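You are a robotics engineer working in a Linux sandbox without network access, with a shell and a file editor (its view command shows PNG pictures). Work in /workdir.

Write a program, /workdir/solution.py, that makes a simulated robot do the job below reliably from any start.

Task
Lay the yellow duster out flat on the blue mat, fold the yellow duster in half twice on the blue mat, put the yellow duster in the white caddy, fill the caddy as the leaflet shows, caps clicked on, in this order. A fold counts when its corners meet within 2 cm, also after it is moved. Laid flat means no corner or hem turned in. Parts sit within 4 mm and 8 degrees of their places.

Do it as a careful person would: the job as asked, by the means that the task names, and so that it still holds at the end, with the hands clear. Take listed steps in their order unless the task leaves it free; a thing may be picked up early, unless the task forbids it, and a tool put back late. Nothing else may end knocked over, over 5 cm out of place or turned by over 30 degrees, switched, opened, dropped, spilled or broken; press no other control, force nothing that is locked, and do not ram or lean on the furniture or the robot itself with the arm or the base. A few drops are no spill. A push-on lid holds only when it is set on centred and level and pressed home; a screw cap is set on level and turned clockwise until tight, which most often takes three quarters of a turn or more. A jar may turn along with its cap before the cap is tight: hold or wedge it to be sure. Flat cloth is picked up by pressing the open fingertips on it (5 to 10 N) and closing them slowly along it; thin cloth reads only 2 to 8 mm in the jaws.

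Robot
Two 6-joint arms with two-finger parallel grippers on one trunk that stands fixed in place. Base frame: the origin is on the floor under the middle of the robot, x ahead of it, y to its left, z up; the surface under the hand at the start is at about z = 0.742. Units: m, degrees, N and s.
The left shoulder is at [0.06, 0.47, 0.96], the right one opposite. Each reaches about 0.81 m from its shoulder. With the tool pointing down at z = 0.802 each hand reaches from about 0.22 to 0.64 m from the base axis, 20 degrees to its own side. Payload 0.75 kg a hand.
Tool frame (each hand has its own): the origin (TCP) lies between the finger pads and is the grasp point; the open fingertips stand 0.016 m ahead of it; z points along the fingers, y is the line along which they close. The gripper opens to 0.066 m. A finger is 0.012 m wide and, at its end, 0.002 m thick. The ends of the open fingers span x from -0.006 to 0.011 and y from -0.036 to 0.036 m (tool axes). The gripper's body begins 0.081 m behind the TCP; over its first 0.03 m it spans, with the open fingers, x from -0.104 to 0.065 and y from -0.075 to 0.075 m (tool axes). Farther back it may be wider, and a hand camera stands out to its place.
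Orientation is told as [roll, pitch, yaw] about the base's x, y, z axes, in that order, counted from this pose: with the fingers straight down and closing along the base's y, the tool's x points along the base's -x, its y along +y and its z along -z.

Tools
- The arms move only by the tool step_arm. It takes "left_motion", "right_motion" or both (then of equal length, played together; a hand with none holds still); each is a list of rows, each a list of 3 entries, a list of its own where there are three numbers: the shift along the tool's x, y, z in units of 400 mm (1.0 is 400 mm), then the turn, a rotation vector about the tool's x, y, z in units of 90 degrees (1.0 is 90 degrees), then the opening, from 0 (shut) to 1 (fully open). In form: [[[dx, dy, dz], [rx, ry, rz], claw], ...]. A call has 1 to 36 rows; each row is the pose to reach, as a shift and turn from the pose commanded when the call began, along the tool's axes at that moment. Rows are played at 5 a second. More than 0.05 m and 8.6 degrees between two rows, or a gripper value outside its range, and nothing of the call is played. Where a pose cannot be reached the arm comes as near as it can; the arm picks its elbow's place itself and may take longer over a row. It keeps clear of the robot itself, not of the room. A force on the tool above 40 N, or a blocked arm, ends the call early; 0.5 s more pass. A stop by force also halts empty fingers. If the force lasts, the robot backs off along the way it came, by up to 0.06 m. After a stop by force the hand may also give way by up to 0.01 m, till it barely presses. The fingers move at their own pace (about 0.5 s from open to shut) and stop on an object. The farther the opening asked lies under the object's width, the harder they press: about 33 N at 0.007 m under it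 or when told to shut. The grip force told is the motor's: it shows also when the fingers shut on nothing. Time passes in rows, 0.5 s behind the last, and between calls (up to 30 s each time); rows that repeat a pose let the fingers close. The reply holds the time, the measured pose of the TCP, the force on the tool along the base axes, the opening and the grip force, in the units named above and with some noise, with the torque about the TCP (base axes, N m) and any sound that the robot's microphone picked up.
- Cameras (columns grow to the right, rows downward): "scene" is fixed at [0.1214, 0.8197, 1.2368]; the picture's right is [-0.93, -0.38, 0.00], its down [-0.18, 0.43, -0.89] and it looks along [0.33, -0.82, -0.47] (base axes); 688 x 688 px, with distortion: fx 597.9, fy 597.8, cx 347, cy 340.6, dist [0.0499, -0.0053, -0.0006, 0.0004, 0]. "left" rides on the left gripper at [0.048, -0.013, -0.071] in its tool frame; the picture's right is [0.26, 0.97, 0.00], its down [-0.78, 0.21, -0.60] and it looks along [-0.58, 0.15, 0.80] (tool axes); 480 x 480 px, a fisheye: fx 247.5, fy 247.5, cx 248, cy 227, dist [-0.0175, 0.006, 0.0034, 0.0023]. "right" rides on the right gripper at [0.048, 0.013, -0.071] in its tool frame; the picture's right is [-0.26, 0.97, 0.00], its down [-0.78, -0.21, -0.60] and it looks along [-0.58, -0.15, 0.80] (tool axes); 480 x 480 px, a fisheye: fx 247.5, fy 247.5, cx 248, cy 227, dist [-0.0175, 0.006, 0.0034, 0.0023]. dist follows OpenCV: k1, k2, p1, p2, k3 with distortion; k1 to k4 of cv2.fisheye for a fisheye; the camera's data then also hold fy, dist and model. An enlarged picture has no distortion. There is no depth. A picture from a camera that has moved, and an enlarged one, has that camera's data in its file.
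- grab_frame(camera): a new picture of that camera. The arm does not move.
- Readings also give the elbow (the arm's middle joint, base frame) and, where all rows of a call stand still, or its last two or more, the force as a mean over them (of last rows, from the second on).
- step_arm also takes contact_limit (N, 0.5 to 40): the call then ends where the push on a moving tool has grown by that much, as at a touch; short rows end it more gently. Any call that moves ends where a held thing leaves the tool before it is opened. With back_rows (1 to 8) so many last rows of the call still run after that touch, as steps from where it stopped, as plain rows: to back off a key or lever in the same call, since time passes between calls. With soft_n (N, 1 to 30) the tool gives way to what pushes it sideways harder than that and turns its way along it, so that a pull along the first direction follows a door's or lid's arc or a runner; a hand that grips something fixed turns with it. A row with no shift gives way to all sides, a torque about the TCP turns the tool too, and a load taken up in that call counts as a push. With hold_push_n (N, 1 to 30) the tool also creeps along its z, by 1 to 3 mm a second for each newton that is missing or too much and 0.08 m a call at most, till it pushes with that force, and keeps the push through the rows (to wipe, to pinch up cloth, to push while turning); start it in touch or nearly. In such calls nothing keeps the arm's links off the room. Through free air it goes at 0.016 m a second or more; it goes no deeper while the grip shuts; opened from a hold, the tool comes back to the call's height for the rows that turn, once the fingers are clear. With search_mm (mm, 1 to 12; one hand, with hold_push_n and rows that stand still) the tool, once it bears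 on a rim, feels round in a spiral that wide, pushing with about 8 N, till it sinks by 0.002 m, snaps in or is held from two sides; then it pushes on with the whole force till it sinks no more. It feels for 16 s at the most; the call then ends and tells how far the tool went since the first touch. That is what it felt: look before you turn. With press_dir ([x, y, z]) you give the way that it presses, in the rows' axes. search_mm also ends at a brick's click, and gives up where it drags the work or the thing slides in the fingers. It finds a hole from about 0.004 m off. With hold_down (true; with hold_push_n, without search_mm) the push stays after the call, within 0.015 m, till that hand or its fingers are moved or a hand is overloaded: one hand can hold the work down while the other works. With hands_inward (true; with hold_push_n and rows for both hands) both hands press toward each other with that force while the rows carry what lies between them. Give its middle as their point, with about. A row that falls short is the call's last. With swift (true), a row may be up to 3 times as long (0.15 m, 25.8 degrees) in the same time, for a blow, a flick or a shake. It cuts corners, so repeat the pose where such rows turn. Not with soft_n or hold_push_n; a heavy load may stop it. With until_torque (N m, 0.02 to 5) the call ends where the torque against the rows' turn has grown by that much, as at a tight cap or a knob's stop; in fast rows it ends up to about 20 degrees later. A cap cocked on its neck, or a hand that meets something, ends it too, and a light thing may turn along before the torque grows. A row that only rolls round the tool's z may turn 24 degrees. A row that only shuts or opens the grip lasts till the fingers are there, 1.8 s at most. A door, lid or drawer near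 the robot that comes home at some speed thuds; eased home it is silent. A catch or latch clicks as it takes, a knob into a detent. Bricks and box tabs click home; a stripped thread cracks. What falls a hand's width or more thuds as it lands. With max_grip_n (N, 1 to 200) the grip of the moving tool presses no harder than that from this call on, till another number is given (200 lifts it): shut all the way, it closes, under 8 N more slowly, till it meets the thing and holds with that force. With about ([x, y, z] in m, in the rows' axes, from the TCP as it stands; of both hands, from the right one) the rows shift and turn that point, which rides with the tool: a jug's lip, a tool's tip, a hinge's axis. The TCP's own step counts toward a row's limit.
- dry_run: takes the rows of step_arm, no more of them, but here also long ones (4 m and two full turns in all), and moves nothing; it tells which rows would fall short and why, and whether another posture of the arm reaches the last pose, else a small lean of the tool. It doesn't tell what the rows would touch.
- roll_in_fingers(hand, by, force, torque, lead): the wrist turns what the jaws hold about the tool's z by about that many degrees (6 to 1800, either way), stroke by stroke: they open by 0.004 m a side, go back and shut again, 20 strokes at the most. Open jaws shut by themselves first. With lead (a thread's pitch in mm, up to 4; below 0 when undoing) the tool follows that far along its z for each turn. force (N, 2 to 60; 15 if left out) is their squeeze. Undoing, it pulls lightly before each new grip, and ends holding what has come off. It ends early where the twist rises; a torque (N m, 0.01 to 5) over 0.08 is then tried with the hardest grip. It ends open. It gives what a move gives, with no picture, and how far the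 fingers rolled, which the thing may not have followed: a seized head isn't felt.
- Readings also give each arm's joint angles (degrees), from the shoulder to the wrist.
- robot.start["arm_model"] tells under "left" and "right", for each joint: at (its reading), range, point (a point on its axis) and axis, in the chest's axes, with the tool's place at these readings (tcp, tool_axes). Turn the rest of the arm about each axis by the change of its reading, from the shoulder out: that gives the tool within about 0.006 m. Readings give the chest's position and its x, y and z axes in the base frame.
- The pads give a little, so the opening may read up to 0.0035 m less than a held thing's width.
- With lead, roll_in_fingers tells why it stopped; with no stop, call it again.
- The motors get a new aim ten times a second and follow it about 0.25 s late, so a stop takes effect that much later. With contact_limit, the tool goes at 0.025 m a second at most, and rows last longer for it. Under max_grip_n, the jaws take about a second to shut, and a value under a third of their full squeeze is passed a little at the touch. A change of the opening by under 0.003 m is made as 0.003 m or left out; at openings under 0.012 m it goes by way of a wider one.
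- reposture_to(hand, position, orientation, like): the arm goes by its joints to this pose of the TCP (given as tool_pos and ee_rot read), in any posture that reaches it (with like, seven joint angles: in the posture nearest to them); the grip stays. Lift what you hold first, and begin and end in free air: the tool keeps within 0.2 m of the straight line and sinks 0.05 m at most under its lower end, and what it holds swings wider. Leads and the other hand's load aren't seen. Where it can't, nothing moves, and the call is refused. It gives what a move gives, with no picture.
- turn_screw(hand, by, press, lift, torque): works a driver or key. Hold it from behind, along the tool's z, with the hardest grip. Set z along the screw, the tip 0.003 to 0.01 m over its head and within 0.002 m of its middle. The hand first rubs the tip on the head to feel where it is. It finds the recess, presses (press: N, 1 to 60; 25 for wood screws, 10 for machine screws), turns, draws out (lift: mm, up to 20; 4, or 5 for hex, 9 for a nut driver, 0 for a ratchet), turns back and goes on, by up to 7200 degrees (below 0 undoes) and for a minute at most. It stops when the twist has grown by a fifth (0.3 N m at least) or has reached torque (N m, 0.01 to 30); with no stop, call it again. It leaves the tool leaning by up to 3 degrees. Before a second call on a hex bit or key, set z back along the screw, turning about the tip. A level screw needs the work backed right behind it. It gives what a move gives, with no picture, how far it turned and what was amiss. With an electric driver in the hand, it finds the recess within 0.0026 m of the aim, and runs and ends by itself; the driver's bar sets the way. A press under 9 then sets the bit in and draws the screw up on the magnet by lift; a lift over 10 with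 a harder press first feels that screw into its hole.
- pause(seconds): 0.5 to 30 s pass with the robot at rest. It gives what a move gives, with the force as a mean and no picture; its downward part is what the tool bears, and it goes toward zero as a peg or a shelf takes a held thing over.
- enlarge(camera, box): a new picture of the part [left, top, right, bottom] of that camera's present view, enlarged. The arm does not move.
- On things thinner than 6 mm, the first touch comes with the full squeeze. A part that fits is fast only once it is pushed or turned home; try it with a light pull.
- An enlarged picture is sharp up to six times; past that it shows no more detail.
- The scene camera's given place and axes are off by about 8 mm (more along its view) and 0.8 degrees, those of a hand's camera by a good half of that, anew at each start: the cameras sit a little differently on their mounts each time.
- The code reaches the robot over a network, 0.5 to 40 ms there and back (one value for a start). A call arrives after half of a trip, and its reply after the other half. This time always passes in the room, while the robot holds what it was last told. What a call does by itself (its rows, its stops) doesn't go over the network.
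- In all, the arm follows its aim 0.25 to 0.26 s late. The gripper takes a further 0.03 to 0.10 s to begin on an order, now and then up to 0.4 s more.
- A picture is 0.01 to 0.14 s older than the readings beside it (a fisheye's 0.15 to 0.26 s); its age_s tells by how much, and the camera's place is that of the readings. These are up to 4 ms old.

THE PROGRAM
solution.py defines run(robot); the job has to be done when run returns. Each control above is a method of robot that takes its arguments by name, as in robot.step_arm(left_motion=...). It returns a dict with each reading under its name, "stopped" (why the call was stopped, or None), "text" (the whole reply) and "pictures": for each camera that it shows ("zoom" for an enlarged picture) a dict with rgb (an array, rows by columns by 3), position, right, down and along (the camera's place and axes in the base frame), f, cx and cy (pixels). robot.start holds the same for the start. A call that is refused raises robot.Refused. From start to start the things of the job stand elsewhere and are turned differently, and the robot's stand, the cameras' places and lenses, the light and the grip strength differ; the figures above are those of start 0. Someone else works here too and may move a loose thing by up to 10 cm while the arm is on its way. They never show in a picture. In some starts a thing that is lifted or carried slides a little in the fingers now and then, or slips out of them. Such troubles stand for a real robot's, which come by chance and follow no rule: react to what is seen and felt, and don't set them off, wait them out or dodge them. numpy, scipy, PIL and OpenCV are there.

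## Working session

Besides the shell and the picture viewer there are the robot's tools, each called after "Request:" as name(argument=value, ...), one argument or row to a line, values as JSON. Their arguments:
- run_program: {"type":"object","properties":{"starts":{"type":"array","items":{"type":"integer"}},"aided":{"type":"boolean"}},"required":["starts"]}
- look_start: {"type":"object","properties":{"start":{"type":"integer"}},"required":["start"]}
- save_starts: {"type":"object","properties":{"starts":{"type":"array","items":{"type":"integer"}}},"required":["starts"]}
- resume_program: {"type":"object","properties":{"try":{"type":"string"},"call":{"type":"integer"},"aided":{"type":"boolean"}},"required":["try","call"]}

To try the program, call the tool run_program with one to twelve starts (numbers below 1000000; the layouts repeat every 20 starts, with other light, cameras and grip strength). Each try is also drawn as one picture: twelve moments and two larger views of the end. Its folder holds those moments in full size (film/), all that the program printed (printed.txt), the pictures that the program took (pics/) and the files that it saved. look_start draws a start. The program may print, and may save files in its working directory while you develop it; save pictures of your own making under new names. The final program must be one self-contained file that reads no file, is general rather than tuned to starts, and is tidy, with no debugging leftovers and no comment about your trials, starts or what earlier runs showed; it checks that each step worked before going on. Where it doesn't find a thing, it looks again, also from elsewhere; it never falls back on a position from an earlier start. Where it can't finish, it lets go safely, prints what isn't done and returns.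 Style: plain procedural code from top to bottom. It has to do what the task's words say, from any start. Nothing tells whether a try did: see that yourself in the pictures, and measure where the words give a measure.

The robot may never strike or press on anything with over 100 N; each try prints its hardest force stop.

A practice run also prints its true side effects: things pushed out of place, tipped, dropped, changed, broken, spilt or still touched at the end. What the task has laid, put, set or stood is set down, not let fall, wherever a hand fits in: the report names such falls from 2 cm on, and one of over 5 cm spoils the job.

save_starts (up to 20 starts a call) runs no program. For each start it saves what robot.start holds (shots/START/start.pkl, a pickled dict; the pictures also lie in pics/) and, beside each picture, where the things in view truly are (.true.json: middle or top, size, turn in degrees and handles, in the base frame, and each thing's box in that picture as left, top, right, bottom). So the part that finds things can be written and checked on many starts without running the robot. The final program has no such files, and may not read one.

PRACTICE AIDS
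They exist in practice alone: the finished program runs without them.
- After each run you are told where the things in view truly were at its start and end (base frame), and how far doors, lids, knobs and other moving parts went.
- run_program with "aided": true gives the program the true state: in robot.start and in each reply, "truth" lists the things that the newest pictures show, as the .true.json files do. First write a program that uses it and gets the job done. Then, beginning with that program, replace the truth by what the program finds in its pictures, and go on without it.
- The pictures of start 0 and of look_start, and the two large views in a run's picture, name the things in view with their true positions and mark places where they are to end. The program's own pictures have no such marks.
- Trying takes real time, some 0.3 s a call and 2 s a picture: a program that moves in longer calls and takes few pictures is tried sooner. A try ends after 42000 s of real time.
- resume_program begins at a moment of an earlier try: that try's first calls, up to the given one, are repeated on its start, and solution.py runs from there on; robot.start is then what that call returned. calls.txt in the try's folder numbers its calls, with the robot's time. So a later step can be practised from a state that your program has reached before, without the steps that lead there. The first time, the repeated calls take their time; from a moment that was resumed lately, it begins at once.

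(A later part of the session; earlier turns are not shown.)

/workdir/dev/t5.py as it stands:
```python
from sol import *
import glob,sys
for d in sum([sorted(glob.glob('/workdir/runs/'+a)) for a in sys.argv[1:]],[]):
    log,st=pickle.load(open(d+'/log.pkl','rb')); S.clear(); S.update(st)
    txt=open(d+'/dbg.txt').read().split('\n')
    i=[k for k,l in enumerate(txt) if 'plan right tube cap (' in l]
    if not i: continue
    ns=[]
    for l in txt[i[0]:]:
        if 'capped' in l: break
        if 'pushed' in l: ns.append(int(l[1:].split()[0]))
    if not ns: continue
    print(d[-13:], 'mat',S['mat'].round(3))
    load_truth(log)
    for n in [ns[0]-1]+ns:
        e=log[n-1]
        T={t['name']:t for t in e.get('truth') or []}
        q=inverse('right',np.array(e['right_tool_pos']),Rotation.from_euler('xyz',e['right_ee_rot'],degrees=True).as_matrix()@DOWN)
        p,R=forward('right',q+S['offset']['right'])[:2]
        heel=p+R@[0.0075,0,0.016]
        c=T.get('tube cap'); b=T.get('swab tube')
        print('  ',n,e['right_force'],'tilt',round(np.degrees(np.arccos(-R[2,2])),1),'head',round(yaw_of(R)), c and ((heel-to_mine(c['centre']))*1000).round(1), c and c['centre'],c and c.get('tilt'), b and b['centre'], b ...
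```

Request:
run_program(
  starts=[5641,5663,5674,5662,5677,5671,5661,5643,5658,5659,5664,5648],
  aided=true,
)

```text
start 5641: the program ran to its end; ended at 394 s after 282 calls; force stops 0; side effects: none; picture: runs/066_start5641/film.png
truly, at the start (base frame, m): yellow duster middle [0.426, 0.451, 0.761], its own corners [[0.469, 0.486, 0.741], [0.521, 0.429, 0.743], [0.393, 0.472, 0.794], [0.363, 0.538, 0.742]], 19% lying open; blue mat top [0.566, 0.11, 0.742], turned -90.0 degrees; white caddy top [0.519, -0.225, 0.745], turned -90.0 degrees; screen mist bottle middle [0.572, 0.397, 0.79], turned 58.0 degrees; swab tube middle [0.649, 0.429, 0.781], turned -156.0 degrees; lens brush middle [0.647, 0.492, 0.783], turned -173.0 degrees; air blower middle [0.758, 0.528, 0.797], turned -164.0 degrees; bottle cap middle [0.671, 0.367, 0.755], turned 152.0 degrees; tube cap middle [0.742, 0.429, 0.747], turned -61.0 degrees; white caddy middle [0.556, -0.225, 0.755], turned -90.0 degrees
truly, at the end (base frame, m): yellow duster middle [0.426, 0.451, 0.761], its own corners [[0.469, 0.486, 0.741], [0.521, 0.429, 0.743], [0.393, 0.472, 0.794], [0.363, 0.538, 0.742]], 19% lying open; blue mat top [0.566, 0.11, 0.742], turned -90.0 degrees; white caddy top [0.518, -0.226, 0.745], turned -90.0 degrees; screen mist bottle middle [0.666, -0.147, 0.795], turned -15.0 degrees; swab tube middle [0.666, -0.196, 0.786], turned 125.0 degrees; lens brush middle [0.666, -0.242, 0.788], turned 130.0 degrees; air blower middle [0.666, -0.297, 0.802], turned 108.0 degrees; bottle cap middle [0.666, -0.147, 0.836], turned 102.0 degrees; tube cap middle [0.666, -0.196, 0.825], turned -95.0 degrees; green plug middle [0.412, -0.42, 0.745], turned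 -90.0 degrees; orange plug middle [0.414, -0.465, 0.744], turned -90.0 degrees; yellow plug middle [0.414, -0.51, 0.745], turned -90.0 degrees; green lead middle [0.546, -0.421, 0.742]; orange lead middle [0.546, -0.465, 0.742]; yellow lead middle [0.546, -0.51, 0.742]; white caddy middle [0.555, -0.226, 0.755], turned -90.0 degrees

start 5663: the program ran to its end; ended at 370 s after 267 calls; force stops 0; side effects: none; picture: runs/066_start5663/film.png
truly, at the start (base frame, m): yellow duster middle [0.422, 0.28, 0.762], its own corners [[0.469, 0.311, 0.741], [0.525, 0.252, 0.741], [0.407, 0.3, 0.795], [0.402, 0.372, 0.741]], 20% lying open; blue mat top [0.566, -0.04, 0.742], turned -90.0 degrees; white caddy top [0.519, -0.375, 0.745], turned -90.0 degrees; screen mist bottle middle [0.756, 0.314, 0.79], turned -126.0 degrees; swab tube middle [0.642, 0.286, 0.781], turned -137.0 degrees; lens brush middle [0.555, 0.211, 0.783], turned -132.0 degrees; air blower middle [0.572, 0.415, 0.797], turned -18.0 degrees; bottle cap middle [0.634, 0.339, 0.755], turned -23.0 degrees; tube cap middle [0.559, 0.297, 0.747], turned -67.0 degrees; white caddy middle [0.556, -0.375, 0.755], turned -90.0 degrees
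truly, at the end (base frame, m): yellow duster middle [0.422, 0.28, 0.762], its own corners [[0.469, 0.311, 0.741], [0.525, 0.252, 0.741], [0.407, 0.3, 0.795], [0.402, 0.372, 0.741]], 20% lying open; blue mat top [0.566, -0.04, 0.742], turned -90.0 degrees; white caddy top [0.518, -0.377, 0.745], turned -90.0 degrees; screen mist bottle middle [0.665, -0.298, 0.795], turned 144.0 degrees; swab tube middle [0.666, -0.347, 0.786], turned -156.0 degrees; lens brush middle [0.665, -0.392, 0.788], turned -157.0 degrees; air blower middle [0.665, -0.449, 0.802], turned -90.0 degrees; bottle cap middle [0.665, -0.298, 0.836], turned -93.0 degrees; tube cap middle [0.666, -0.347, 0.825], turned -84.0 degrees; green plug middle [0.412, -0.57, 0.745], turned -90.0 degrees; white caddy middle [0.555, -0.377, 0.755], turned -90.0 degrees; orange plug middle [0.414, -0.615, 0.744], turned -90.0 degrees; yellow plug middle [0.414, -0.66, 0.745], turned -90.0 degrees; green lead middle [0.546, -0.571, 0.742]; orange lead middle [0.546, -0.615, 0.742]

start 5674: the program ran to its end; ended at 400 s after 292 calls; force stops 0; side effects: none; picture: runs/066_start5674/film.png
truly, at the start (base frame, m): yellow duster middle [0.344, 0.231, 0.762], its own corners [[0.392, 0.272, 0.741], [0.441, 0.188, 0.741], [0.317, 0.243, 0.795], [0.328, 0.332, 0.741]], 21% lying open; blue mat top [0.466, -0.09, 0.742], turned -90.0 degrees; white caddy top [0.419, -0.425, 0.745], turned -90.0 degrees; screen mist bottle middle [0.552, 0.344, 0.79], turned -71.0 degrees; swab tube middle [0.777, 0.228, 0.781], turned 135.0 degrees; lens brush middle [0.6, 0.192, 0.783], turned -119.0 degrees; air blower middle [0.486, 0.246, 0.797], turned -171.0 degrees; bottle cap middle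 [0.696, 0.239, 0.755], turned -151.0 degrees; tube cap middle [0.609, 0.275, 0.747], turned -159.0 degrees; white caddy middle [0.456, -0.425, 0.755], turned -90.0 degrees
truly, at the end (base frame, m): yellow duster middle [0.344, 0.231, 0.762], its own corners [[0.392, 0.272, 0.741], [0.441, 0.188, 0.741], [0.317, 0.243, 0.795], [0.328, 0.332, 0.741]], 21% lying open; blue mat top [0.466, -0.09, 0.742], turned -90.0 degrees; white caddy top [0.416, -0.426, 0.745], turned -91.0 degrees; screen mist bottle middle [0.565, -0.351, 0.795], turned -159.0 degrees; swab tube middle [0.564, -0.4, 0.786], turned 116.0 degrees; lens brush middle [0.563, -0.445, 0.788], turned -175.0 degrees; air blower middle [0.561, -0.501, 0.802], turned 132.0 degrees; bottle cap middle [0.565, -0.351, 0.836], turned 152.0 degrees; tube cap middle [0.564, -0.4, 0.825], turned 160.0 degrees; white caddy middle [0.453, -0.427, 0.755], turned -91.0 degrees; green plug middle [0.312, -0.62, 0.745], turned -90.0 degrees; green lead middle [0.446, -0.621, 0.742]; orange plug middle [0.314, -0.665, 0.744], turned -90.0 degrees; orange lead middle [0.446, -0.665, 0.742]; yellow plug middle [0.314, -0.71, 0.745], turned -90.0 degrees; green plug middle [0.58, -0.62, 0.745], turned -90.0 degrees

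start 5662: the program ran to its end; ended at 444 s after 341 calls; force stops 5, the hardest at 50 N; side effects: none; picture: runs/066_start5662/film.png
truly, at the start (base frame, m): yellow duster middle [0.333, 0.437, 0.762], its own corners [[0.374, 0.48, 0.741], [0.429, 0.407, 0.744], [0.313, 0.464, 0.794], [0.295, 0.524, 0.741]], 19% lying open; blue mat top [0.466, 0.11, 0.742], turned -90.0 degrees; white caddy top [0.419, -0.225, 0.745], turned -90.0 degrees; screen mist bottle middle [0.646, 0.475, 0.79], turned 6.0 degrees; swab tube middle [0.575, 0.372, 0.781], turned 16.0 degrees; lens brush middle [0.633, 0.334, 0.783], turned 28.0 degrees; air blower middle [0.488, 0.477, 0.797], turned 88.0 degrees; bottle cap middle [0.544, 0.458, 0.755], turned -107.0 degrees; tube cap middle [0.505, 0.374, 0.747], turned -125.0 degrees; white caddy middle [0.456, -0.225, 0.755], turned -90.0 degrees
truly, at the end (base frame, m): yellow duster middle [0.333, 0.437, 0.762], its own corners [[0.374, 0.48, 0.741], [0.429, 0.407, 0.744], [0.313, 0.464, 0.794], [0.295, 0.524, 0.741]], 19% lying open; blue mat top [0.466, 0.11, 0.742], turned -90.0 degrees; white caddy top [0.422, -0.225, 0.745], turned -90.0 degrees; screen mist bottle middle [0.569, -0.146, 0.795], turned -68.0 degrees; swab tube middle [0.569, -0.195, 0.786], turned -18.0 degrees; lens brush middle [0.569, -0.24, 0.788], turned -17.0 degrees; air blower middle [0.568, -0.297, 0.802], turned 4.0 degrees; bottle cap middle [0.569, -0.146, 0.836], turned -179.0 degrees; tube cap middle [0.569, -0.195, 0.825], turned -165.0 degrees; green plug middle [0.312, -0.42, 0.745], turned -90.0 degrees; orange plug middle [0.314, -0.465, 0.744], turned -90.0 degrees; yellow plug middle [0.314, -0.51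, 0.745], turned -90.0 degrees; green lead middle [0.446, -0.421, 0.742]; orange lead middle [0.446, -0.465, 0.742]; yellow lead middle [0.446, -0.51, 0.742]; white caddy middle [0.459, -0.224, 0.755], turned -90.0 degrees

start 5677: the program ran to its end; ended at 450 s after 344 calls; force stops 5, the hardest at 50 N; side effects: none; picture: runs/066_start5677/film.png
truly, at the start (base frame, m): yellow duster middle [0.367, 0.277, 0.766], its own corners [[0.42, 0.317, 0.741], [0.465, 0.242, 0.741], [0.327, 0.285, 0.802], [0.314, 0.368, 0.741]], 20% lying open; blue mat top [0.516, -0.04, 0.742], turned -90.0 degrees; white caddy top [0.469, -0.375, 0.745], turned -90.0 degrees; screen mist bottle middle [0.608, 0.233, 0.79], turned -59.0 degrees; swab tube middle [0.736, 0.234, 0.781], turned -174.0 degrees; lens brush middle [0.691, 0.311, 0.783], turned 100.0 degrees; air blower middle [0.528, 0.382, 0.797], turned 180.0 degrees; bottle cap middle [0.498, 0.298, 0.755], turned -40.0 degrees; tube cap middle [0.668, 0.263, 0.747], turned 102.0 degrees
truly, at the end (base frame, m): yellow duster middle [0.367, 0.277, 0.766], its own corners [[0.42, 0.317, 0.741], [0.465, 0.242, 0.741], [0.327, 0.285, 0.802], [0.314, 0.368, 0.741]], 20% lying open; blue mat top [0.516, -0.04, 0.742], turned -90.0 degrees; white caddy top [0.467, -0.377, 0.745], turned -91.0 degrees; screen mist bottle middle [0.616, -0.301, 0.795], turned -124.0 degrees; swab tube middle [0.615, -0.35, 0.786], turned 157.0 degrees; lens brush middle [0.614, -0.395, 0.788], turned 49.0 degrees; air blower middle [0.614, -0.452, 0.802], turned 105.0 degrees; bottle cap middle [0.616, -0.301, 0.836], turned -96.0 degrees; tube cap middle [0.615, -0.35, 0.825], turned 60.0 degrees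; green plug middle [0.362, -0.57, 0.745], turned -90.0 degrees; white caddy middle [0.504, -0.377, 0.755], turned -91.0 degrees; orange plug middle [0.364, -0.615, 0.744], turned -90.0 degrees; green lead middle [0.496, -0.571, 0.742]; yellow plug middle [0.364, -0.66, 0.745], turned -90.0 degrees; orange lead middle [0.496, -0.615, 0.742]; yellow lead middle [0.496, -0.66, 0.742]

start 5671: the program ran to its end; ended at 417 s after 291 calls; force stops 0; side effects: none; picture: runs/066_start5671/film.png
truly, at the start (base frame, m): yellow duster middle [0.325, 0.344, 0.763], its own corners [[0.372, 0.376, 0.741], [0.424, 0.306, 0.741], [0.303, 0.36, 0.794], [0.317, 0.434, 0.741]], 19% lying open; blue mat top [0.466, 0.01, 0.742], turned -90.0 degrees; white caddy top [0.419, -0.325, 0.745], turned -90.0 degrees; screen mist bottle middle [0.463, 0.29, 0.79], turned 123.0 degrees; swab tube middle [0.701, 0.358, 0.781], turned -54.0 degrees; lens brush middle [0.715, 0.269, 0.783], turned -92.0 degrees; air blower middle [0.58, 0.289, 0.797], turned -60.0 degrees; bottle cap middle [0.376, 0.449, 0.755], turned 59.0 degrees; tube cap middle [0.518, 0.386, 0.747], turned 56.0 degrees; white caddy middle [0.456, -0.325, 0.755], turned -90.0 degrees
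truly, at the end (base frame, m): yellow duster middle [0.325, 0.344, 0.763], its own corners [[0.372, 0.376, 0.741], [0.424, 0.306, 0.741], [0.303, 0.36, 0.794], [0.317, 0.434, 0.741]], 19% lying open; blue mat top [0.466, 0.01, 0.742], turned -90.0 degrees; white caddy top [0.419, -0.326, 0.745], turned -90.0 degrees; screen mist bottle middle [0.566, -0.248, 0.795], turned 56.0 degrees; swab tube middle [0.566, -0.297, 0.786], turned -95.0 degrees; lens brush middle [0.566, -0.343, 0.788], turned -113.0 degrees; air blower middle [0.566, -0.399, 0.802], turned -132.0 degrees; bottle cap middle [0.566, -0.248, 0.836], turned -99.0 degrees; tube cap middle [0.566, -0.297, 0.825], turned 29.0 degrees; green plug middle [0.312, -0.52, 0.745], turned -90.0 degrees; white caddy middle [0.456, -0.326, 0.755], turned -90.0 degrees; orange plug middle [0.315, -0.565, 0.744], turned -90.0 degrees; green lead middle [0.446, -0.52, 0.742]; orange lead middle [0.446, -0.565, 0.742]; yellow plug middle [0.314, -0.61, 0.745], turned -90.0 degrees; yellow lead middle [0.446, -0.61, 0.742]

start 5661: the program ran to its end; ended at 390 s after 291 calls; force stops 0; side effects: none; picture: runs/066_start5661/film.png
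truly, at the start (base frame, m): yellow duster middle [0.426, 0.451, 0.761], its own corners [[0.469, 0.486, 0.741], [0.521, 0.429, 0.743], [0.393, 0.472, 0.794], [0.363, 0.538, 0.742]], 19% lying open; blue mat top [0.566, 0.11, 0.742], turned -90.0 degrees; white caddy top [0.519, -0.225, 0.745], turned -90.0 degrees; screen mist bottle middle [0.572, 0.397, 0.79], turned 58.0 degrees; swab tube middle [0.649, 0.429, 0.781], turned -156.0 degrees; lens brush middle [0.647, 0.492, 0.783], turned -173.0 degrees; air blower middle [0.758, 0.528, 0.797], turned -164.0 degrees; bottle cap middle [0.671, 0.367, 0.755], turned 152.0 degrees; tube cap middle [0.742, 0.429, 0.747], turned -61.0 degrees; white caddy middle [0.556, -0.225, 0.755], turned -90.0 degrees
truly, at the end (base frame, m): yellow duster middle [0.426, 0.451, 0.761], its own corners [[0.469, 0.486, 0.741], [0.521, 0.429, 0.743], [0.393, 0.472, 0.794], [0.363, 0.538, 0.742]], 19% lying open; blue mat top [0.566, 0.11, 0.742], turned -90.0 degrees; white caddy top [0.518, -0.227, 0.745], turned -90.0 degrees; screen mist bottle middle [0.665, -0.149, 0.795], turned -11.0 degrees; swab tube middle [0.665, -0.197, 0.786], turned 124.0 degrees; lens brush middle [0.666, -0.243, 0.788], turned 130.0 degrees; air blower middle [0.665, -0.299, 0.802], turned 104.0 degrees; bottle cap middle [0.665, -0.149, 0.836], turned 100.0 degrees; tube cap middle [0.665, -0.197, 0.825], turned -95.0 degrees; green plug middle [0.412, -0.42, 0.745], turned -90.0 degrees; orange plug middle [0.414, -0.465, 0.744], turned -90.0 degrees; yellow plug middle [0.414, -0.51, 0.745], turned -90.0 degrees; green lead middle [0.546, -0.421, 0.742]; orange lead middle [0.546, -0.465, 0.742]; yellow lead middle [0.546, -0.51, 0.742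]; white caddy middle [0.555, -0.227, 0.755], turned -90.0 degrees

start 5643: the program ran to its end; ended at 412 s after 304 calls; force stops 0; side effects: none; picture: runs/066_start5643/film.png
truly, at the start (base frame, m): yellow duster middle [0.422, 0.28, 0.762], its own corners [[0.469, 0.311, 0.741], [0.525, 0.252, 0.741], [0.406, 0.3, 0.795], [0.402, 0.372, 0.741]], 20% lying open; blue mat top [0.566, -0.04, 0.742], turned -90.0 degrees; white caddy top [0.519, -0.375, 0.745], turned -90.0 degrees; screen mist bottle middle [0.756, 0.314, 0.79], turned -126.0 degrees; swab tube middle [0.642, 0.286, 0.781], turned -137.0 degrees; lens brush middle [0.555, 0.211, 0.783], turned -132.0 degrees; air blower middle [0.572, 0.415, 0.797], turned -18.0 degrees; bottle cap middle [0.634, 0.339, 0.755], turned -23.0 degrees; tube cap middle [0.559, 0.297, 0.747], turned -67.0 degrees
truly, at the end (base frame, m): yellow duster middle [0.422, 0.28, 0.762], its own corners [[0.469, 0.311, 0.741], [0.525, 0.252, 0.741], [0.406, 0.3, 0.795], [0.402, 0.372, 0.741]], 20% lying open; blue mat top [0.566, -0.04, 0.742], turned -90.0 degrees; white caddy top [0.518, -0.377, 0.745], turned -90.0 degrees; screen mist bottle middle [0.666, -0.3, 0.795], turned 141.0 degrees; swab tube middle [0.666, -0.349, 0.786], turned -159.0 degrees; lens brush middle [0.665, -0.393, 0.788], turned -158.0 degrees; air blower middle [0.665, -0.45, 0.802], turned -97.0 degrees; bottle cap middle [0.666, -0.3, 0.836], turned -89.0 degrees; tube cap middle [0.666, -0.349, 0.825], turned -83.0 degrees; green plug middle [0.412, -0.57, 0.745], turned -90.0 degrees; white caddy middle [0.555, -0.377, 0.755], turned -90.0 degrees; orange plug middle [0.415, -0.615, 0.744], turned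 -90.0 degrees; yellow plug middle [0.414, -0.66, 0.745], turned -90.0 degrees; green lead middle [0.546, -0.57, 0.742]; orange lead middle [0.546, -0.615, 0.742]

start 5658: the program ran to its end; ended at 382 s after 274 calls; force stops 0; side effects: none; picture: runs/066_start5658/film.png
truly, at the start (base frame, m): yellow duster middle [0.383, 0.427, 0.762], its own corners [[0.428, 0.474, 0.741], [0.484, 0.411, 0.749], [0.354, 0.445, 0.794], [0.36, 0.485, 0.741]], 19% lying open; blue mat top [0.516, 0.06, 0.742], turned -90.0 degrees; white caddy top [0.469, -0.275, 0.745], turned -90.0 degrees; screen mist bottle middle [0.712, 0.445, 0.79], turned -162.0 degrees; swab tube middle [0.558, 0.332, 0.781], turned 174.0 degrees; lens brush middle [0.601, 0.416, 0.783], turned 165.0 degrees; air blower middle [0.519, 0.178, 0.799], turned 40.0 degrees; bottle cap middle [0.625, 0.319, 0.755], turned -180.0 degrees; tube cap middle [0.758, 0.378, 0.747], turned 131.0 degrees; white caddy middle [0.506, -0.275, 0.755], turned -90.0 degrees
truly, at the end (base frame, m): yellow duster middle [0.383, 0.427, 0.762], its own corners [[0.428, 0.474, 0.741], [0.484, 0.411, 0.749], [0.354, 0.445, 0.794], [0.36, 0.485, 0.741]], 19% lying open; blue mat top [0.516, 0.06, 0.742], turned -90.0 degrees; white caddy top [0.471, -0.275, 0.745], turned -90.0 degrees; screen mist bottle middle [0.618, -0.196, 0.795], turned 118.0 degrees; swab tube middle [0.619, -0.245, 0.786], turned 142.0 degrees; lens brush middle [0.619, -0.29, 0.788], turned 120.0 degrees; air blower middle [0.619, -0.347, 0.802], turned 1.0 degrees; bottle cap middle [0.618, -0.196, 0.836], turned 126.0 degrees; tube cap middle [0.619, -0.245, 0.825], turned 66.0 degrees; green plug middle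 [0.362, -0.47, 0.745], turned -90.0 degrees; orange plug middle [0.364, -0.515, 0.744], turned -90.0 degrees; yellow plug middle [0.364, -0.56, 0.745], turned -90.0 degrees; green lead middle [0.496, -0.471, 0.742]; orange lead middle [0.496, -0.515, 0.742]; white caddy middle [0.508, -0.275, 0.755], turned -90.0 degrees; yellow lead middle [0.496, -0.56, 0.742]

start 5659: the program ran to its end; ended at 397 s after 283 calls; force stops 0; side effects: none; picture: runs/066_start5659/film.png
truly, at the start (base frame, m): yellow duster middle [0.394, 0.329, 0.758], its own corners [[0.465, 0.402, 0.741], [0.51, 0.319, 0.741], [0.327, 0.32, 0.741], [0.37, 0.417, 0.741]], 27% lying open; blue mat top [0.516, 0.01, 0.742], turned -90.0 degrees; white caddy top [0.469, -0.325, 0.745], turned -90.0 degrees; screen mist bottle middle [0.748, 0.285, 0.79], turned 86.0 degrees; swab tube middle [0.784, 0.387, 0.781], turned 178.0 degrees; lens brush middle [0.451, 0.441, 0.783], turned -15.0 degrees; air blower middle [0.543, 0.404, 0.797], turned -31.0 degrees; bottle cap middle [0.726, 0.35, 0.755], turned 53.0 degrees; tube cap middle [0.676, 0.254, 0.747], turned 93.0 degrees
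truly, at the end (base frame, m): yellow duster middle [0.394, 0.329, 0.758], its own corners [[0.465, 0.402, 0.741], [0.511, 0.314, 0.742], [0.327, 0.32, 0.741], [0.37, 0.417, 0.741]], 27% lying open; blue mat top [0.516, 0.01, 0.742], turned -90.0 degrees; white caddy top [0.469, -0.329, 0.745], turned -91.0 degrees; screen mist bottle middle [0.618, -0.254, 0.795], turned 2.0 degrees; swab tube middle [0.617, -0.302, 0.786], turned 114.0 degrees; lens brush middle [0.617, -0.347, 0.788], turned -124.0 degrees; air blower middle [0.615, -0.404, 0.802], turned -111.0 degrees; bottle cap middle [0.618, -0.254, 0.836], turned -11.0 degrees; tube cap middle [0.617, -0.302, 0.825], turned 63.0 degrees; green plug middle [0.362, -0.52, 0.745], turned -90.0 degrees; orange plug middle [0.364, -0.565, 0.744], turned -90.0 degrees; white caddy middle [0.506, -0.33, 0.755], turned -91.0 degrees; green lead middle [0.496, -0.521, 0.742]; yellow plug middle [0.364, -0.61, 0.745], turned -90.0 degrees; orange lead middle [0.496, -0.565, 0.742]; yellow lead middle [0.496, -0.61, 0.742]

start 5664: the program ran to its end; ended at 380 s after 268 calls; force stops 0; side effects: none; picture: runs/066_start5664/film.png
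truly, at the start (base frame, m): yellow duster middle [0.377, 0.344, 0.763], its own corners [[0.417, 0.397, 0.741], [0.471, 0.322, 0.741], [0.352, 0.367, 0.794], [0.338, 0.429, 0.741]], 18% lying open; blue mat top [0.516, 0.01, 0.742], turned -90.0 degrees; white caddy top [0.469, -0.325, 0.745], turned -90.0 degrees; screen mist bottle middle [0.608, 0.275, 0.79], turned 16.0 degrees; swab tube middle [0.449, 0.261, 0.781], turned 13.0 degrees; lens brush middle [0.52, 0.33, 0.783], turned -29.0 degrees; air blower middle [0.712, 0.345, 0.797], turned 56.0 degrees; bottle cap middle [0.636, 0.366, 0.755], turned 69.0 degrees; tube cap middle [0.582, 0.41, 0.747], turned -145.0 degrees; white caddy middle [0.506, -0.325, 0.755], turned -90.0 degrees
truly, at the end (base frame, m): yellow duster middle [0.377, 0.344, 0.763], its own corners [[0.417, 0.397, 0.741], [0.471, 0.322, 0.741], [0.352, 0.367, 0.794], [0.338, 0.429, 0.741]], 18% lying open; blue mat top [0.516, 0.01, 0.742], turned -90.0 degrees; white caddy top [0.467, -0.326, 0.745], turned -90.0 degrees; screen mist bottle middle [0.614, -0.246, 0.795], turned -40.0 degrees; swab tube middle [0.614, -0.295, 0.786], turned -9.0 degrees; lens brush middle [0.614, -0.34, 0.788], turned -80.0 degrees; air blower middle [0.613, -0.396, 0.802], turned -7.0 degrees; bottle cap middle [0.614, -0.246, 0.836], turned -4.0 degrees; tube cap middle [0.614, -0.295, 0.825], turned 156.0 degrees; green plug middle [0.362, -0.52, 0.745], turned -90.0 degrees; orange plug middle [0.365, -0.565, 0.744], turned -90.0 degrees; white caddy middle [0.504, -0.325, 0.755], turned -90.0 degrees; yellow plug middle [0.364, -0.61, 0.745], turned -90.0 degrees; green lead middle [0.496, -0.52, 0.742]; orange lead middle [0.496, -0.565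, 0.742]; yellow lead middle [0.496, -0.61, 0.742]

start 5648: the program ran to its end; ended at 367 s after 255 calls; force stops 0; side effects: none; picture: runs/066_start5648/film.png
truly, at the start (base frame, m): yellow duster middle [0.329, 0.267, 0.76], its own corners [[0.38, 0.299, 0.741], [0.428, 0.242, 0.743], [0.284, 0.29, 0.787], [0.293, 0.365, 0.741]], 20% lying open; blue mat top [0.466, -0.09, 0.742], turned -90.0 degrees; white caddy top [0.419, -0.425, 0.745], turned -90.0 degrees; screen mist bottle middle [0.674, 0.309, 0.79], turned 121.0 degrees; swab tube middle [0.469, 0.2, 0.781], turned 88.0 degrees; lens brush middle [0.621, 0.323, 0.783], turned -102.0 degrees; air blower middle [0.604, 0.249, 0.797], turned 89.0 degrees; bottle cap middle [0.714, 0.254, 0.755], turned -151.0 degrees; tube cap middle [0.583, 0.164, 0.747], turned -101.0 degrees; white caddy middle [0.456, -0.425, 0.755], turned -90.0 degrees
truly, at the end (base frame, m): yellow duster middle [0.329, 0.267, 0.76], its own corners [[0.38, 0.299, 0.741], [0.428, 0.242, 0.743], [0.284, 0.29, 0.787], [0.293, 0.365, 0.741]], 20% lying open; blue mat top [0.466, -0.09, 0.742], turned -90.0 degrees; white caddy top [0.42, -0.425, 0.745], turned -91.0 degrees; screen mist bottle middle [0.569, -0.348, 0.795], turned 29.0 degrees; swab tube middle [0.568, -0.397, 0.786], turned 65.0 degrees; lens brush middle [0.567, -0.442, 0.788], turned -142.0 degrees; air blower middle [0.566, -0.499, 0.802], turned 28.0 degrees; bottle cap middle [0.569, -0.348, 0.836], turned 143.0 degrees; tube cap middle [0.568, -0.397, 0.825], turned -115.0 degrees; white caddy middle [0.457, -0.426, 0.755], turned -91.0 degrees; green plug middle [0.312, -0.62, 0.745], turned -90.0 degrees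; green lead middle [0.446, -0.62, 0.742]; orange plug middle [0.315, -0.665, 0.744], turned -90.0 degrees; orange lead middle [0.446, -0.665, 0.742]; yellow plug middle [0.314, -0.71, 0.745], turned -90.0 degrees; yellow lead middle [0.446, -0.71, 0.742]
```

```bash
cd /workdir && python3 dev/t5.py '066_*' | cut -c1-150 | awk '/mat/{print} /snap/{print}' ; grep -hE "shoved|BACK|Trace" runs/066_*/dbg.txt | cut -c1-120 | head -20; grep -c "over " runs/066_*/dbg.txt; grep wall runs/066_*/dbg.txt
```

```text
066_start5641 mat [0.566 0.112 0.159]
   279 [2.4, 1.1, 24.7] tilt 23.8 head 25 [-2.7 -1.5  7.5] [0.666, -0.196, 0.824] 1 [0.666, -0.196, 0.786] 0 snap
066_start5643 mat [ 0.559 -0.041 -0.103]
   301 [-8.6, -2.3, 11.1] tilt 9.2 head 12 [-3.7  1.9  7. ] [0.666, -0.349, 0.824] 0 [0.666, -0.349, 0.786] 0 snap
066_start5648 mat [ 0.462 -0.086  0.197]
   252 [-4.6, -0.3, 24.9] tilt 1.2 head 8 [-5.9 -2.8  5.3] [0.567, -0.397, 0.824] 1 [0.568, -0.397, 0.786] 1 snap
066_start5658 mat [0.513 0.068 0.941]
   271 [2.1, 1.1, 26.5] tilt 8.5 head 23 [-2.8 -0.   5.5] [0.619, -0.245, 0.824] 1 [0.619, -0.245, 0.786] 0 snap
066_start5659 mat [ 0.514  0.007 -0.271]
   280 [3.8, 1.3, 25.1] tilt 1.8 head 17 [-1.4  3.2  6.9] [0.617, -0.302, 0.824] 1 [0.617, -0.302, 0.786] 0 snap
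066_start5661 mat [0.567 0.111 0.097]
   288 [-1.2, -1.1, 16.3] tilt 24.0 head 24 [-2.6 -1.3  7.5] [0.666, -0.197, 0.824] 1 [0.666, -0.197, 0.786] 1 snap
066_start5662 mat [ 0.469  0.101 -1.052]
   255 [-4.7, -3.2, 18.9] tilt 0.8 head 27 [-6.3 -2.1  4.7] [0.568, -0.195, 0.824] 1 [0.568, -0.195, 0.786] 1 snap
066_start5663 mat [ 0.56  -0.04   0.086]
   264 [-1.3, -0.9, 19.6] tilt 9.0 head 12 [-3.6 -0.1  5.4] [0.665, -0.348, 0.824] 2 [0.665, -0.347, 0.786] 1 snap
066_start5664 mat [0.515 0.01  0.258]
   265 [-1.7, -1.0, 19.3] tilt 1.1 head 18 [-3.4  1.3  5.8] [0.614, -0.295, 0.824] 1 [0.614, -0.295, 0.786] 0 snap
066_start5671 mat [ 0.467  0.009 -0.19 ]
   288 [-0.4, -0.1, 27.0] tilt 0.9 head 19 [-5.3 -1.1  5.7] [0.566, -0.297, 0.824] 0 [0.566, -0.297, 0.786] 0 snap
066_start5674 mat [ 0.464 -0.096 -0.62 ]
   289 [-0.6, -0.4, 25.3] tilt 1.0 head 7 [-6.9  2.1  6.8] [0.564, -0.4, 0.824] 1 [0.564, -0.4, 0.786] 1 snap
066_start5677 mat [ 0.511 -0.038 -0.182]
   257 [-6.2, -1.6, 21.3] tilt 1.0 head 13 [-5.6  1.   5.3] [0.614, -0.349, 0.824] 0 [0.614, -0.349, 0.786] 0 snap
[176 234s] BACK
[268 366s] shoved 61 [0.7 1.1 4.9] [-8.2, -5.2, -0.2] 0
[284 383s] shoved 68 [ 1.  -0.4  3.4] [-2.6, -1.3, 0.1] 0
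[301 400s] shoved 72 [ 0.6 -0.1  2.9] [-8.4, -3.8, -0.3] 0
[317 418s] shoved 78 [0.8 0.4 3. ] [-9.3, -5.8, 0.5] 0
[332 435s] shoved 80 [1.3 0.3 2.9] [-8.1, -4.9, -0.1] 0
[272 374s] shoved 61 [0.3 2.1 5.5] [-5.1, -1.9, 1.0] 0
[289 392s] shoved 68 [1.4 0.1 4.8] [-5.1, -0.3, 1.9] 0
[304 408s] shoved 78 [1.5 0.6 5. ] [-7.6, -1.5, 0.6] 0
[320 425s] shoved 72 [1.1 0.2 4.8] [-8.4, -2.1, -0.2] 0
[335 440s] shoved 80 [2.3 0.1 5.1] [-4.7, -1.4, 2.2] 0
runs/066_start5641/dbg.txt:2
runs/066_start5643/dbg.txt:2
runs/066_start5648/dbg.txt:2
runs/066_start5658/dbg.txt:2
runs/066_start5659/dbg.txt:2
runs/066_start5661/dbg.txt:2
runs/066_start5662/dbg.txt:7
runs/066_start5663/dbg.txt:2
runs/066_start5664/dbg.txt:2
runs/066_start5671/dbg.txt:2
runs/066_start5674/dbg.txt:2
runs/066_start5677/dbg.txt:7
runs/066_start5641/dbg.txt:[282 394s] wall 1347
runs/066_start5643/dbg.txt:[304 412s] wall 1355
runs/066_start5648/dbg.txt:[255 367s] wall 1242
runs/066_start5658/dbg.txt:[274 382s] wall 1293
runs/066_start5659/dbg.txt:[283 397s] wall 1314
runs/066_start5661/dbg.txt:[291 390s] wall 1333
runs/066_start5662/dbg.txt:[341 444s] wall 1464
runs/066_start5663/dbg.txt:[267 370s] wall 1256
runs/066_start5664/dbg.txt:[268 380s] wall 1292
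runs/066_start5671/dbg.txt:[291 417s] wall 1388
runs/066_start5674/dbg.txt:[292 400s] wall 1348
runs/066_start5677/dbg.txt:[344 450s] wall 1485
```

```bash
cd /workdir && ls dev; ls -l --time-style=full-iso runs/066_*/calls.txt runs/066_*/solution.py | awk '{print $7,$9}' | sort | cut -c1-60; ls runs/064_start5641 | head -40; diff <(cat dev/src_064/[g-j]*.py) <(cat src/[g-j]*.py) | grep -c '^>'
```

```text
__pycache__
an1.py
an10.py
an11.py
an12.py
an13.py
an14.py
an15.py
an16.py
an17.py
an2.py
an20.py
an21.py
an3.py
an4.py
an5.py
an6.py
an7.py
an8.py
an9.py
bench_locate.py
c1.py
c2.py
cal1.pkl
cam0.py
chk1.py
chk2.py
corn2.pkl
corn2.py
corn3.py
d.sh
devtools.py
e10.py
e11.py
e12.py
e13.py
e14.py
e15.py
e16.py
e17.py
e18.py
e19.py
e2.py
e20.py
e21.py
e22.py
e3.py
e4.py
e5.py
e6.py
e7.py
e8.py
e9.py
ed.py
edgetest.py
edgetest2.py
f2.pkl
flatshow.py
gap1.py
gap2.py
heelshow.py
heelshow2.py
kin0.py
lg.py
lib0.py
lint.py
locate_cases.pkl
locate_out.pkl
m1.py
m10.py
m11.py
m14.py
m15.py
m16.py
m17.py
m2.py
m3.py
m4.py
m5.py
m6.py
m7.py
m8.py
m9.py
mk_locate.py
mock.py
nips.py
old_classical.txt
old_pushback.txt
old_shovel.txt
old_tent.txt
old_twist.txt
p1.py
p2.py
p3.py
p4.py
p5.py
p6.py
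p7.py
p8.py
pk1.py
pk2.py
pk3.py
pk4.py
pk5.py
pk6.py
pk7.py
pk8.py
pk9.py
ply0.py
ply1.py
plyshow.py
pm.py
queue.txt
run_locate.py
servo.npy
sh.sh
sheet_end.py
show64.py
show65.py
show_tag.py
sn1.py
sn2.py
sol.py
src_026
src_028
src_032
src_034
src_035
src_035b
src_036a
src_038
src_039
src_040
src_040b
src_041
src_043
src_044
src_045
src_060
src_061
src_063
src_064
src_065b
stat15.py
stat15b.py
stat16.py
stat17.py
stat18.py
stat19.py
stat20.py
stat21.py
stat22.py
stat23.py
stat24.py
stat25.py
stat26.py
stat27.py
stat28.py
stat29.py
stat30.py
stat31.py
stat32.py
stat33.py
stat34.py
stat35.py
stat36.py
stat37.py
stat38.py
stat39.py
stat40.py
stat41.py
stat42.py
stat43.py
stat44.py
stat45.py
stat46.py
stat47.py
stat48.py
stat49.py
stat50.py
stat51.py
stat52.py
stat53.py
t1.py
t2.py
t3.py
t4.py
t5.py
t6.py
t7.py
t8.py
t9.py
turned.py
zs.py
00:00:00.000000000 runs/066_start5641/calls.txt
00:00:00.000000000 runs/066_start5643/calls.txt
00:00:00.000000000 runs/066_start5648/calls.txt
00:00:00.000000000 runs/066_start5658/calls.txt
00:00:00.000000000 runs/066_start5659/calls.txt
00:00:00.000000000 runs/066_start5661/calls.txt
00:00:00.000000000 runs/066_start5662/calls.txt
00:00:00.000000000 runs/066_start5663/calls.txt
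00:00:00.000000000 runs/066_start5664/calls.txt
00:00:00.000000000 runs/066_start5671/calls.txt
00:00:00.000000000 runs/066_start5674/calls.txt
00:00:00.000000000 runs/066_start5677/calls.txt
02:10:50.342384533 runs/066_start5664/solution.py
02:10:51.287364840 runs/066_start5661/solution.py
02:10:51.630371014 runs/066_start5641/solution.py
02:10:52.085479427 runs/066_start5677/solution.py
02:10:52.273187867 runs/066_start5662/solution.py
02:10:52.664353990 runs/066_start5671/solution.py
02:11:33.839682060 runs/066_start5674/solution.py
02:11:35.268826735 runs/066_start5658/solution.py
02:11:37.475347369 runs/066_start5659/solution.py
02:11:38.489290447 runs/066_start5648/solution.py
02:11:38.843028720 runs/066_start5643/solution.py
02:11:38.964637327 runs/066_start5663/solution.py
calls.txt
ck_blower.pkl
ck_bottle.pkl
ck_bottlecap.pkl
ck_brush.pkl
ck_duster.pkl
ck_tube.pkl
cloth_0037.pkl
cloth_0050.pkl
cloth_0075.pkl
cloth_0097.pkl
cloth_0113.pkl
cloth_0129.pkl
cloth_0146.pkl
cloth_0162.pkl
cloth_0178.pkl
cloth_0195.pkl
cloth_0211.pkl
cloth_0233.pkl
cloth_0256.pkl
cloth_0273.pkl
cloth_0299.pkl
cloth_0314.pkl
cloth_0340.pkl
cloth_0360.pkl
cloth_0381.pkl
cloth_0397.pkl
cloth_0415.pkl
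dbg.txt
film
film.png
log.pkl
pics
printed.txt
snap_0037.png
snap_0050.png
snap_0075.png
snap_0097.png
snap_0113.png
snap_0129.png
32
```

```bash
cd /workdir && cat dev/mock.py; echo ------; cat dev/m17.py; echo -----; diff <(cat dev/src_064/[g-j]*.py) <(cat src/[g-j]*.py); ls -l --time-style=full-iso runs/066_*/log.pkl | awk '{print $7}' | sort | tail -2; ls runs/064_start5641/*.pkl | grep ck_
```

```text
# kinematic stand-in for checking cloth code paths offline: python3 dev/mock.py layouts...
import sys,glob; sys.path.insert(0,'/workdir/dev')
import sol
from sol import *
OUT=[]
def mock(k):
    log,vs=load_run('030_start2406'); DEV['truth']={}
    for g in glob.glob('/workdir/shots/%d/**/*.true.json'%k,recursive=True):
        j=json.load(open(g)); j=j if isinstance(j,list) else j.get('things',j)
        for t in j: DEV['truth'].setdefault(t['name']+('2' if t['name']=='white caddy' and 'centre' in t else ''),t)
    S['mat']=np.r_[truth('blue mat')['top'][:2],0]; S['parts']={}; true_parts(); S['adrift']=set(); S.update({'last seen':{},'stowed':set(),'clicks':0})
    if k==18: del S['parts']['blower']
    for h in HANDS: S['offset'][h]*=0; S['aim'][h]=rest_pose(h); S['joints'][h]=inverse(h,*rest_pose(h)[:2]); S['command'][h]=rest_pose(h)[:2]
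    S['reply']['t']=0
    def send(rows,**o):
        n=len(next(iter(rows.values()))); S['reply']['t']+=0.5+0.2*n; ob=obstacles()
        for i in range(n):
            for h,r in rows.items():
                p,R,op=r[i]; S['command'][h]=(p,R); q=inverse(h,p,R,S['joints'][h])
                if np.abs(q-S['joints'][h]).max()>0.6: OUT.append('JUMP %s %s %s'%(h,np.degrees(S['joints'][h]).round(),np.degrees(q).round()))
                if norm(forward(h,q)[0]-p)>0.003: OUT.append('UNREACH %s %s'%(h,p.round(3)))
                if abs(q[3])>1.5 or abs(q[5])>2.97 or not 0.05<q[4]<2.15: OUT.append('WRIST %s %s'%(h,np.degrees(q).round()))
                S['joints'][h]=q; S['reply'][h+'_grip_width']=max(op,0.002); S['reply'][h+'_grip_force']=30
                S['minr']=min(S['minr'],gap(fine_balls(*pose(h),width(h)),ob))
            S['ming']=min(S['ming'],arms_gap(*[(*pose(h),width(h)) for h in HANDS]))
    sol.send=send; sol.command_for=lambda h,q: forward(h,q)[:2]; sol.look=lambda *a:None; sol.tcloth=sol.snap=sol.checkpoint=lambda *a:None
    sol.hem_at=lambda v,near,out: near
    sol.dbg=lambda *a: OUT.append(' '.join(map(str,a))) if a[0] in('short','lean') else OUT.append(str([x[:3] for x in a[1:]])) if a[0]=='nip' else OUT.append('slack %s'%a[1]) if a[0]=='laid' and a[1] else None
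def fake(corners):
    c=np.array(corners,float); c=c if cross(c[1]-c[0],c[2]-c[1])>0 else c[::-1]
    cells=np.zeros(PLAN.shape[:2],np.uint8); cv2.fillPoly(cells,[np.round((c-PLAN[0,0])/CELL)[:,::-1].astype(np.int32)],1)
    o=outline_of(cells); return dict(corners=c,centre=PLAN[cells>0].mean(0),outline=o,tips=outline_tips(o),share=cells.sum()*(CELL/SIDE_LENGTH)**2)
def rect(c,a,b): return fake([c+[-a,b],c+[-a,-b],c+[a,-b],c+[a,b]])
def step(name,f,*a):
    S['ming']=S['minr']=1; travel({h:survey_pose(h,work_centre()) for h in HANDS}); t=S['reply']['t']; OUT.clear(); c=time.time()
    r=f(*a); print(' ',name,r is not False and r is not None,'t %.0f cpu %.1f arms %.0f room %.0f'%(S['reply']['t']-t,time.time()-c,1000*S['ming'],1000*S['minr']),'|',' | '.join(dict.fromkeys(OUT))[:330])
if __name__=='__main__':
  V.update(steps=12,unp=4,give=0.008,inset=0.018,open=0.032,mid=0.044,mid_in=0.013,c_in=0.022,c_open=0.034,back=0.033,m_in=0.014,m_open=0.04,inset3=0.025,open3=0.06,put='stack',put_unp=1)
  for k in map(int,sys.argv[1:]):
    mock(k); m=S['mat'][:2]; print('LAYOUT',k,m); c=work_centre(); sq=rect(c,.155,.155)
    h=m+[-.135,.34]
    step('fetch',fetch,fake([h+[.097,-.035],h+[.04,.07],h+[-.06,.06],h+[-.06,-.08]]),unit([1,-.35]),0)
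    step('kite',lambda:spread_away(best_pair(fake([c+[.16,.16],c+[-.08,.06],c+[-.13,-.12],c+[.02,-.11]]),True,0)))
    step('tri',lambda:spread_away(best_pair(fake([c+[.17,.185],c+[-.12,.1],c+[-.03,-.185]]),False,0)))
    step('toward',spread_toward,sq,0)
    step('smooth',lambda:smooth(rect(c,.148,.148)) or 1)
    step('fold1',first_fold,sq); y=grip_of('left')[0][1]; s=np.sign(y); x=max(m[0]-.2193+.015,.275)+.156; st=rect(np.array([x,y-s*.075]),.156,.075)
    lo=OTHER[closed_side()]; near,far=by_nearness(st['corners'])
    for row,sg in ((near,1),(far,-1)):
        g=hover_pose(lo,row[lo],unit([sg,-SIDE[lo]])); print('   hover',g and (round(yaw_of(g[1])),round(np.degrees(np.arccos(-g[1][2,2]))),g[0][2].round(3)),end='')
    print()
    step('fold2',second_fold,st); e=(grip_of('left')[0]+grip_of('right')[0])/2
    for V['put'] in ('stack','closed'): step('put'+V['put'],put_away,rect(e-[.075,0],.075,.075))
------
import sys; sys.path.insert(0,'/workdir/dev')
from mock import *
V.update(steps=16, open=0.032, skim=0.004, taut=0.004, peek=0, c_off=.009, reveal='far', bare=.009, n_gap=.001, depth=.02, over=.004)
def R(c,a,b): r=rect(c,a,b); r['box']=r['corners']; return r
for n,k in enumerate(map(int,sys.argv[1:])):
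    mock(k); m=S['mat'][:2]; print('LAYOUT',k,m); c=work_centre(); sq=R(c,.155,.155)
    sol.peek=lambda h,tag,*a: None; sol.look=lambda *a:None; DEV['log']=[dict(view={})]
    od=sol.dbg; sol.dbg=lambda *a: OUT.append(str(a[:3])) if a[0] in('unreached',) or a[0]=='iron' and len(a[1] or ())<2 else od(*a)
    step('fold1',first_fold,sq); e=(grip_of('left')[0]+grip_of('right')[0])/2
    st=R(e-[.075,0],.086,.156); cnt={}
    def rc(hand,corner,sides,layers):
        cnt[hand]=cnt.get(hand,0)+1
        if layers==4: return corner-(.02*sides[0] if cnt[hand]<3 else -.004*sides[1]),[corner],[.01]*min(2,cnt[hand])
        return (corner-(.03*sides[0] if cnt[hand]%3==1 else [0,.005])), [corner], []
    sol.read_corner=rc
    step('even',lambda:even_out(st) is not None)
    st=R(e-[.082,0],.079,.156); hs=[0,.012]; sol.hem_at=lambda v,near,i:(near,hs.pop(0))
    step('fold2',second_fold,st,e-[.16,0]); e=(grip_of('left')[0]+grip_of('right')[0])/2; print('    end',e.round(3))
    pk=R(e+[0,.07],.078,.078); cnt.clear()
    step('square',square_up,pk)
    step('away',put_away,pk,.02); cnt.clear()
    step('meets',packet_meets,R(S['caddy'][:2],.078,.078)); print('   yaw',round(yaw_of(S['aim']['right'][1])))
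-----
678c678
<         elif idle > 5 or not on_mat(cloth["centre"], 0.06):
---
>         elif idle > (8 if cloth["share"] > 0.8 else 5) or not on_mat(cloth["centre"], 0.06):
876c876
< def press_anew(hand, goal):
---
> def press_anew(hand, goal, force):
879c879
<     press_down({hand: goal}, 7)
---
>     press_down({hand: goal}, force)
889c889,891
<         goal = slid(goal, (0.008 if has_cloth(hand) else 0.003) * inward)
---
>         farther, opening, force = (0.008, 0.018, 4.5) if has_cloth(hand) else (0.003, goal[2], 7)
>         off = (pose(hand)[0] - goal[0])[:2]
>         goal = slid((*goal[:2], opening), off + (farther - off @ inward) * inward)
892c894
<         press_anew(hand, goal)
---
>         press_anew(hand, goal, force)
905c907
<     press_anew(hand, goal)
---
>     press_anew(hand, goal, 7)
962,965c964,969
<         top, rim, _ = read_corner("left", far["left"], sides, 4)
<         if top is not None:
<             S["crease aside"] += 0.33 * excess * (1 if sides[0] @ (rim - top) > 0.45 * excess else -1)
<         dbg('SKEW', round(excess * 1000), top is not None and round(sides[0] @ (rim - top) * 1000), round(S["crease aside"] * 1000, 1))  #DBG
---
>         view = look("left", box_round(far["left"] - 0.016 * sides.sum(0), 0.055))
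>         edges = edges_at(view, at_height(far["left"] - 0.036 * sides[1], MAT_Z + 4 * LAYER + 0.002), sides[0])
>         inner = [(edges[-1][0] - point) @ sides[0] for point, _ in edges[:-1]]
>         way = any(0.004 < depth < 0.021 for depth in inner) - (len(edges) == 1)
>         S["crease aside"] = np.clip(S["crease aside"] + 0.27 * way * min(excess, 0.02), -0.007, 0.012)
>         dbg('SKEW', round(excess * 1000), np.round(np.multiply(inner, 1000)), round(S["crease aside"] * 1000, 1))  #DBG
1065c1069
<     """Fold the flat duster in half, and in half again. Returns what is then seen of it, and whether its corners meet."""
---
>     """Fold the flat duster in half, and in half again. Returns what is then seen of it, and what is wrong with it or None."""
1070c1074
<         return cloth, False
---
>         return cloth, "the first fold is off the middle" if folded else "the first fold was not made"
1074c1078
<         return cloth, False
---
>         return cloth, "the corners of the first fold do not meet"
1080c1084
<         return cloth, False
---
>         return cloth, "the second fold is uneven (%d by %d mm)" % tuple(np.multiply(extent(cloth, 0.06), 1000)) if folded else "the second fold was not made"
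1083c1087
<     return cloth, square and is_packet(cloth)
---
>     return cloth, None if square and is_packet(cloth) else "the four corners do not meet"
1087c1091
<     """Put the folded duster in the caddy. Returns what is then seen of it, and whether it lies in the tray with its corners together."""
---
>     """Put the folded duster in the caddy. Returns what is then seen of it, and what is wrong with it or None."""
1094c1098
<             break
---
>             return cloth, "the folds shifted as the duster was taken up"
1098c1102
<             return cloth, packet_meets(cloth)
---
>             return cloth, None if packet_meets(cloth) else "the corners have parted in the tray"
1101c1105
<     return cloth, False
---
>     return cloth, "the duster did not get into the tray"
1106,1110c1110,1118
<     toward, done = unit([1, -0.35]), False
<     while not done:
<         cloth, done = fold_twice(lay_flat(cloth, toward))
<         if done:
<             cloth, done = into_tray(cloth)
---
>     toward = unit([1, -0.35])
>     while True:
>         cloth, flaw = fold_twice(lay_flat(cloth, toward))
>         if flaw is None:
>             cloth, flaw = into_tray(cloth)
>         dbg('VERDICT', flaw is None)  #DBG
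>         if flaw is None:
>             return
>         print("Beginning anew after %d s: %s." % (S["reply"]["t"], flaw))
1112d1119
<         dbg('VERDICT', done)  #DBG
02:35:18.947444798
02:35:39.767443863
runs/064_start5641/ck_blower.pkl
runs/064_start5641/ck_bottle.pkl
runs/064_start5641/ck_bottlecap.pkl
runs/064_start5641/ck_brush.pkl
runs/064_start5641/ck_duster.pkl
runs/064_start5641/ck_tube.pkl
```

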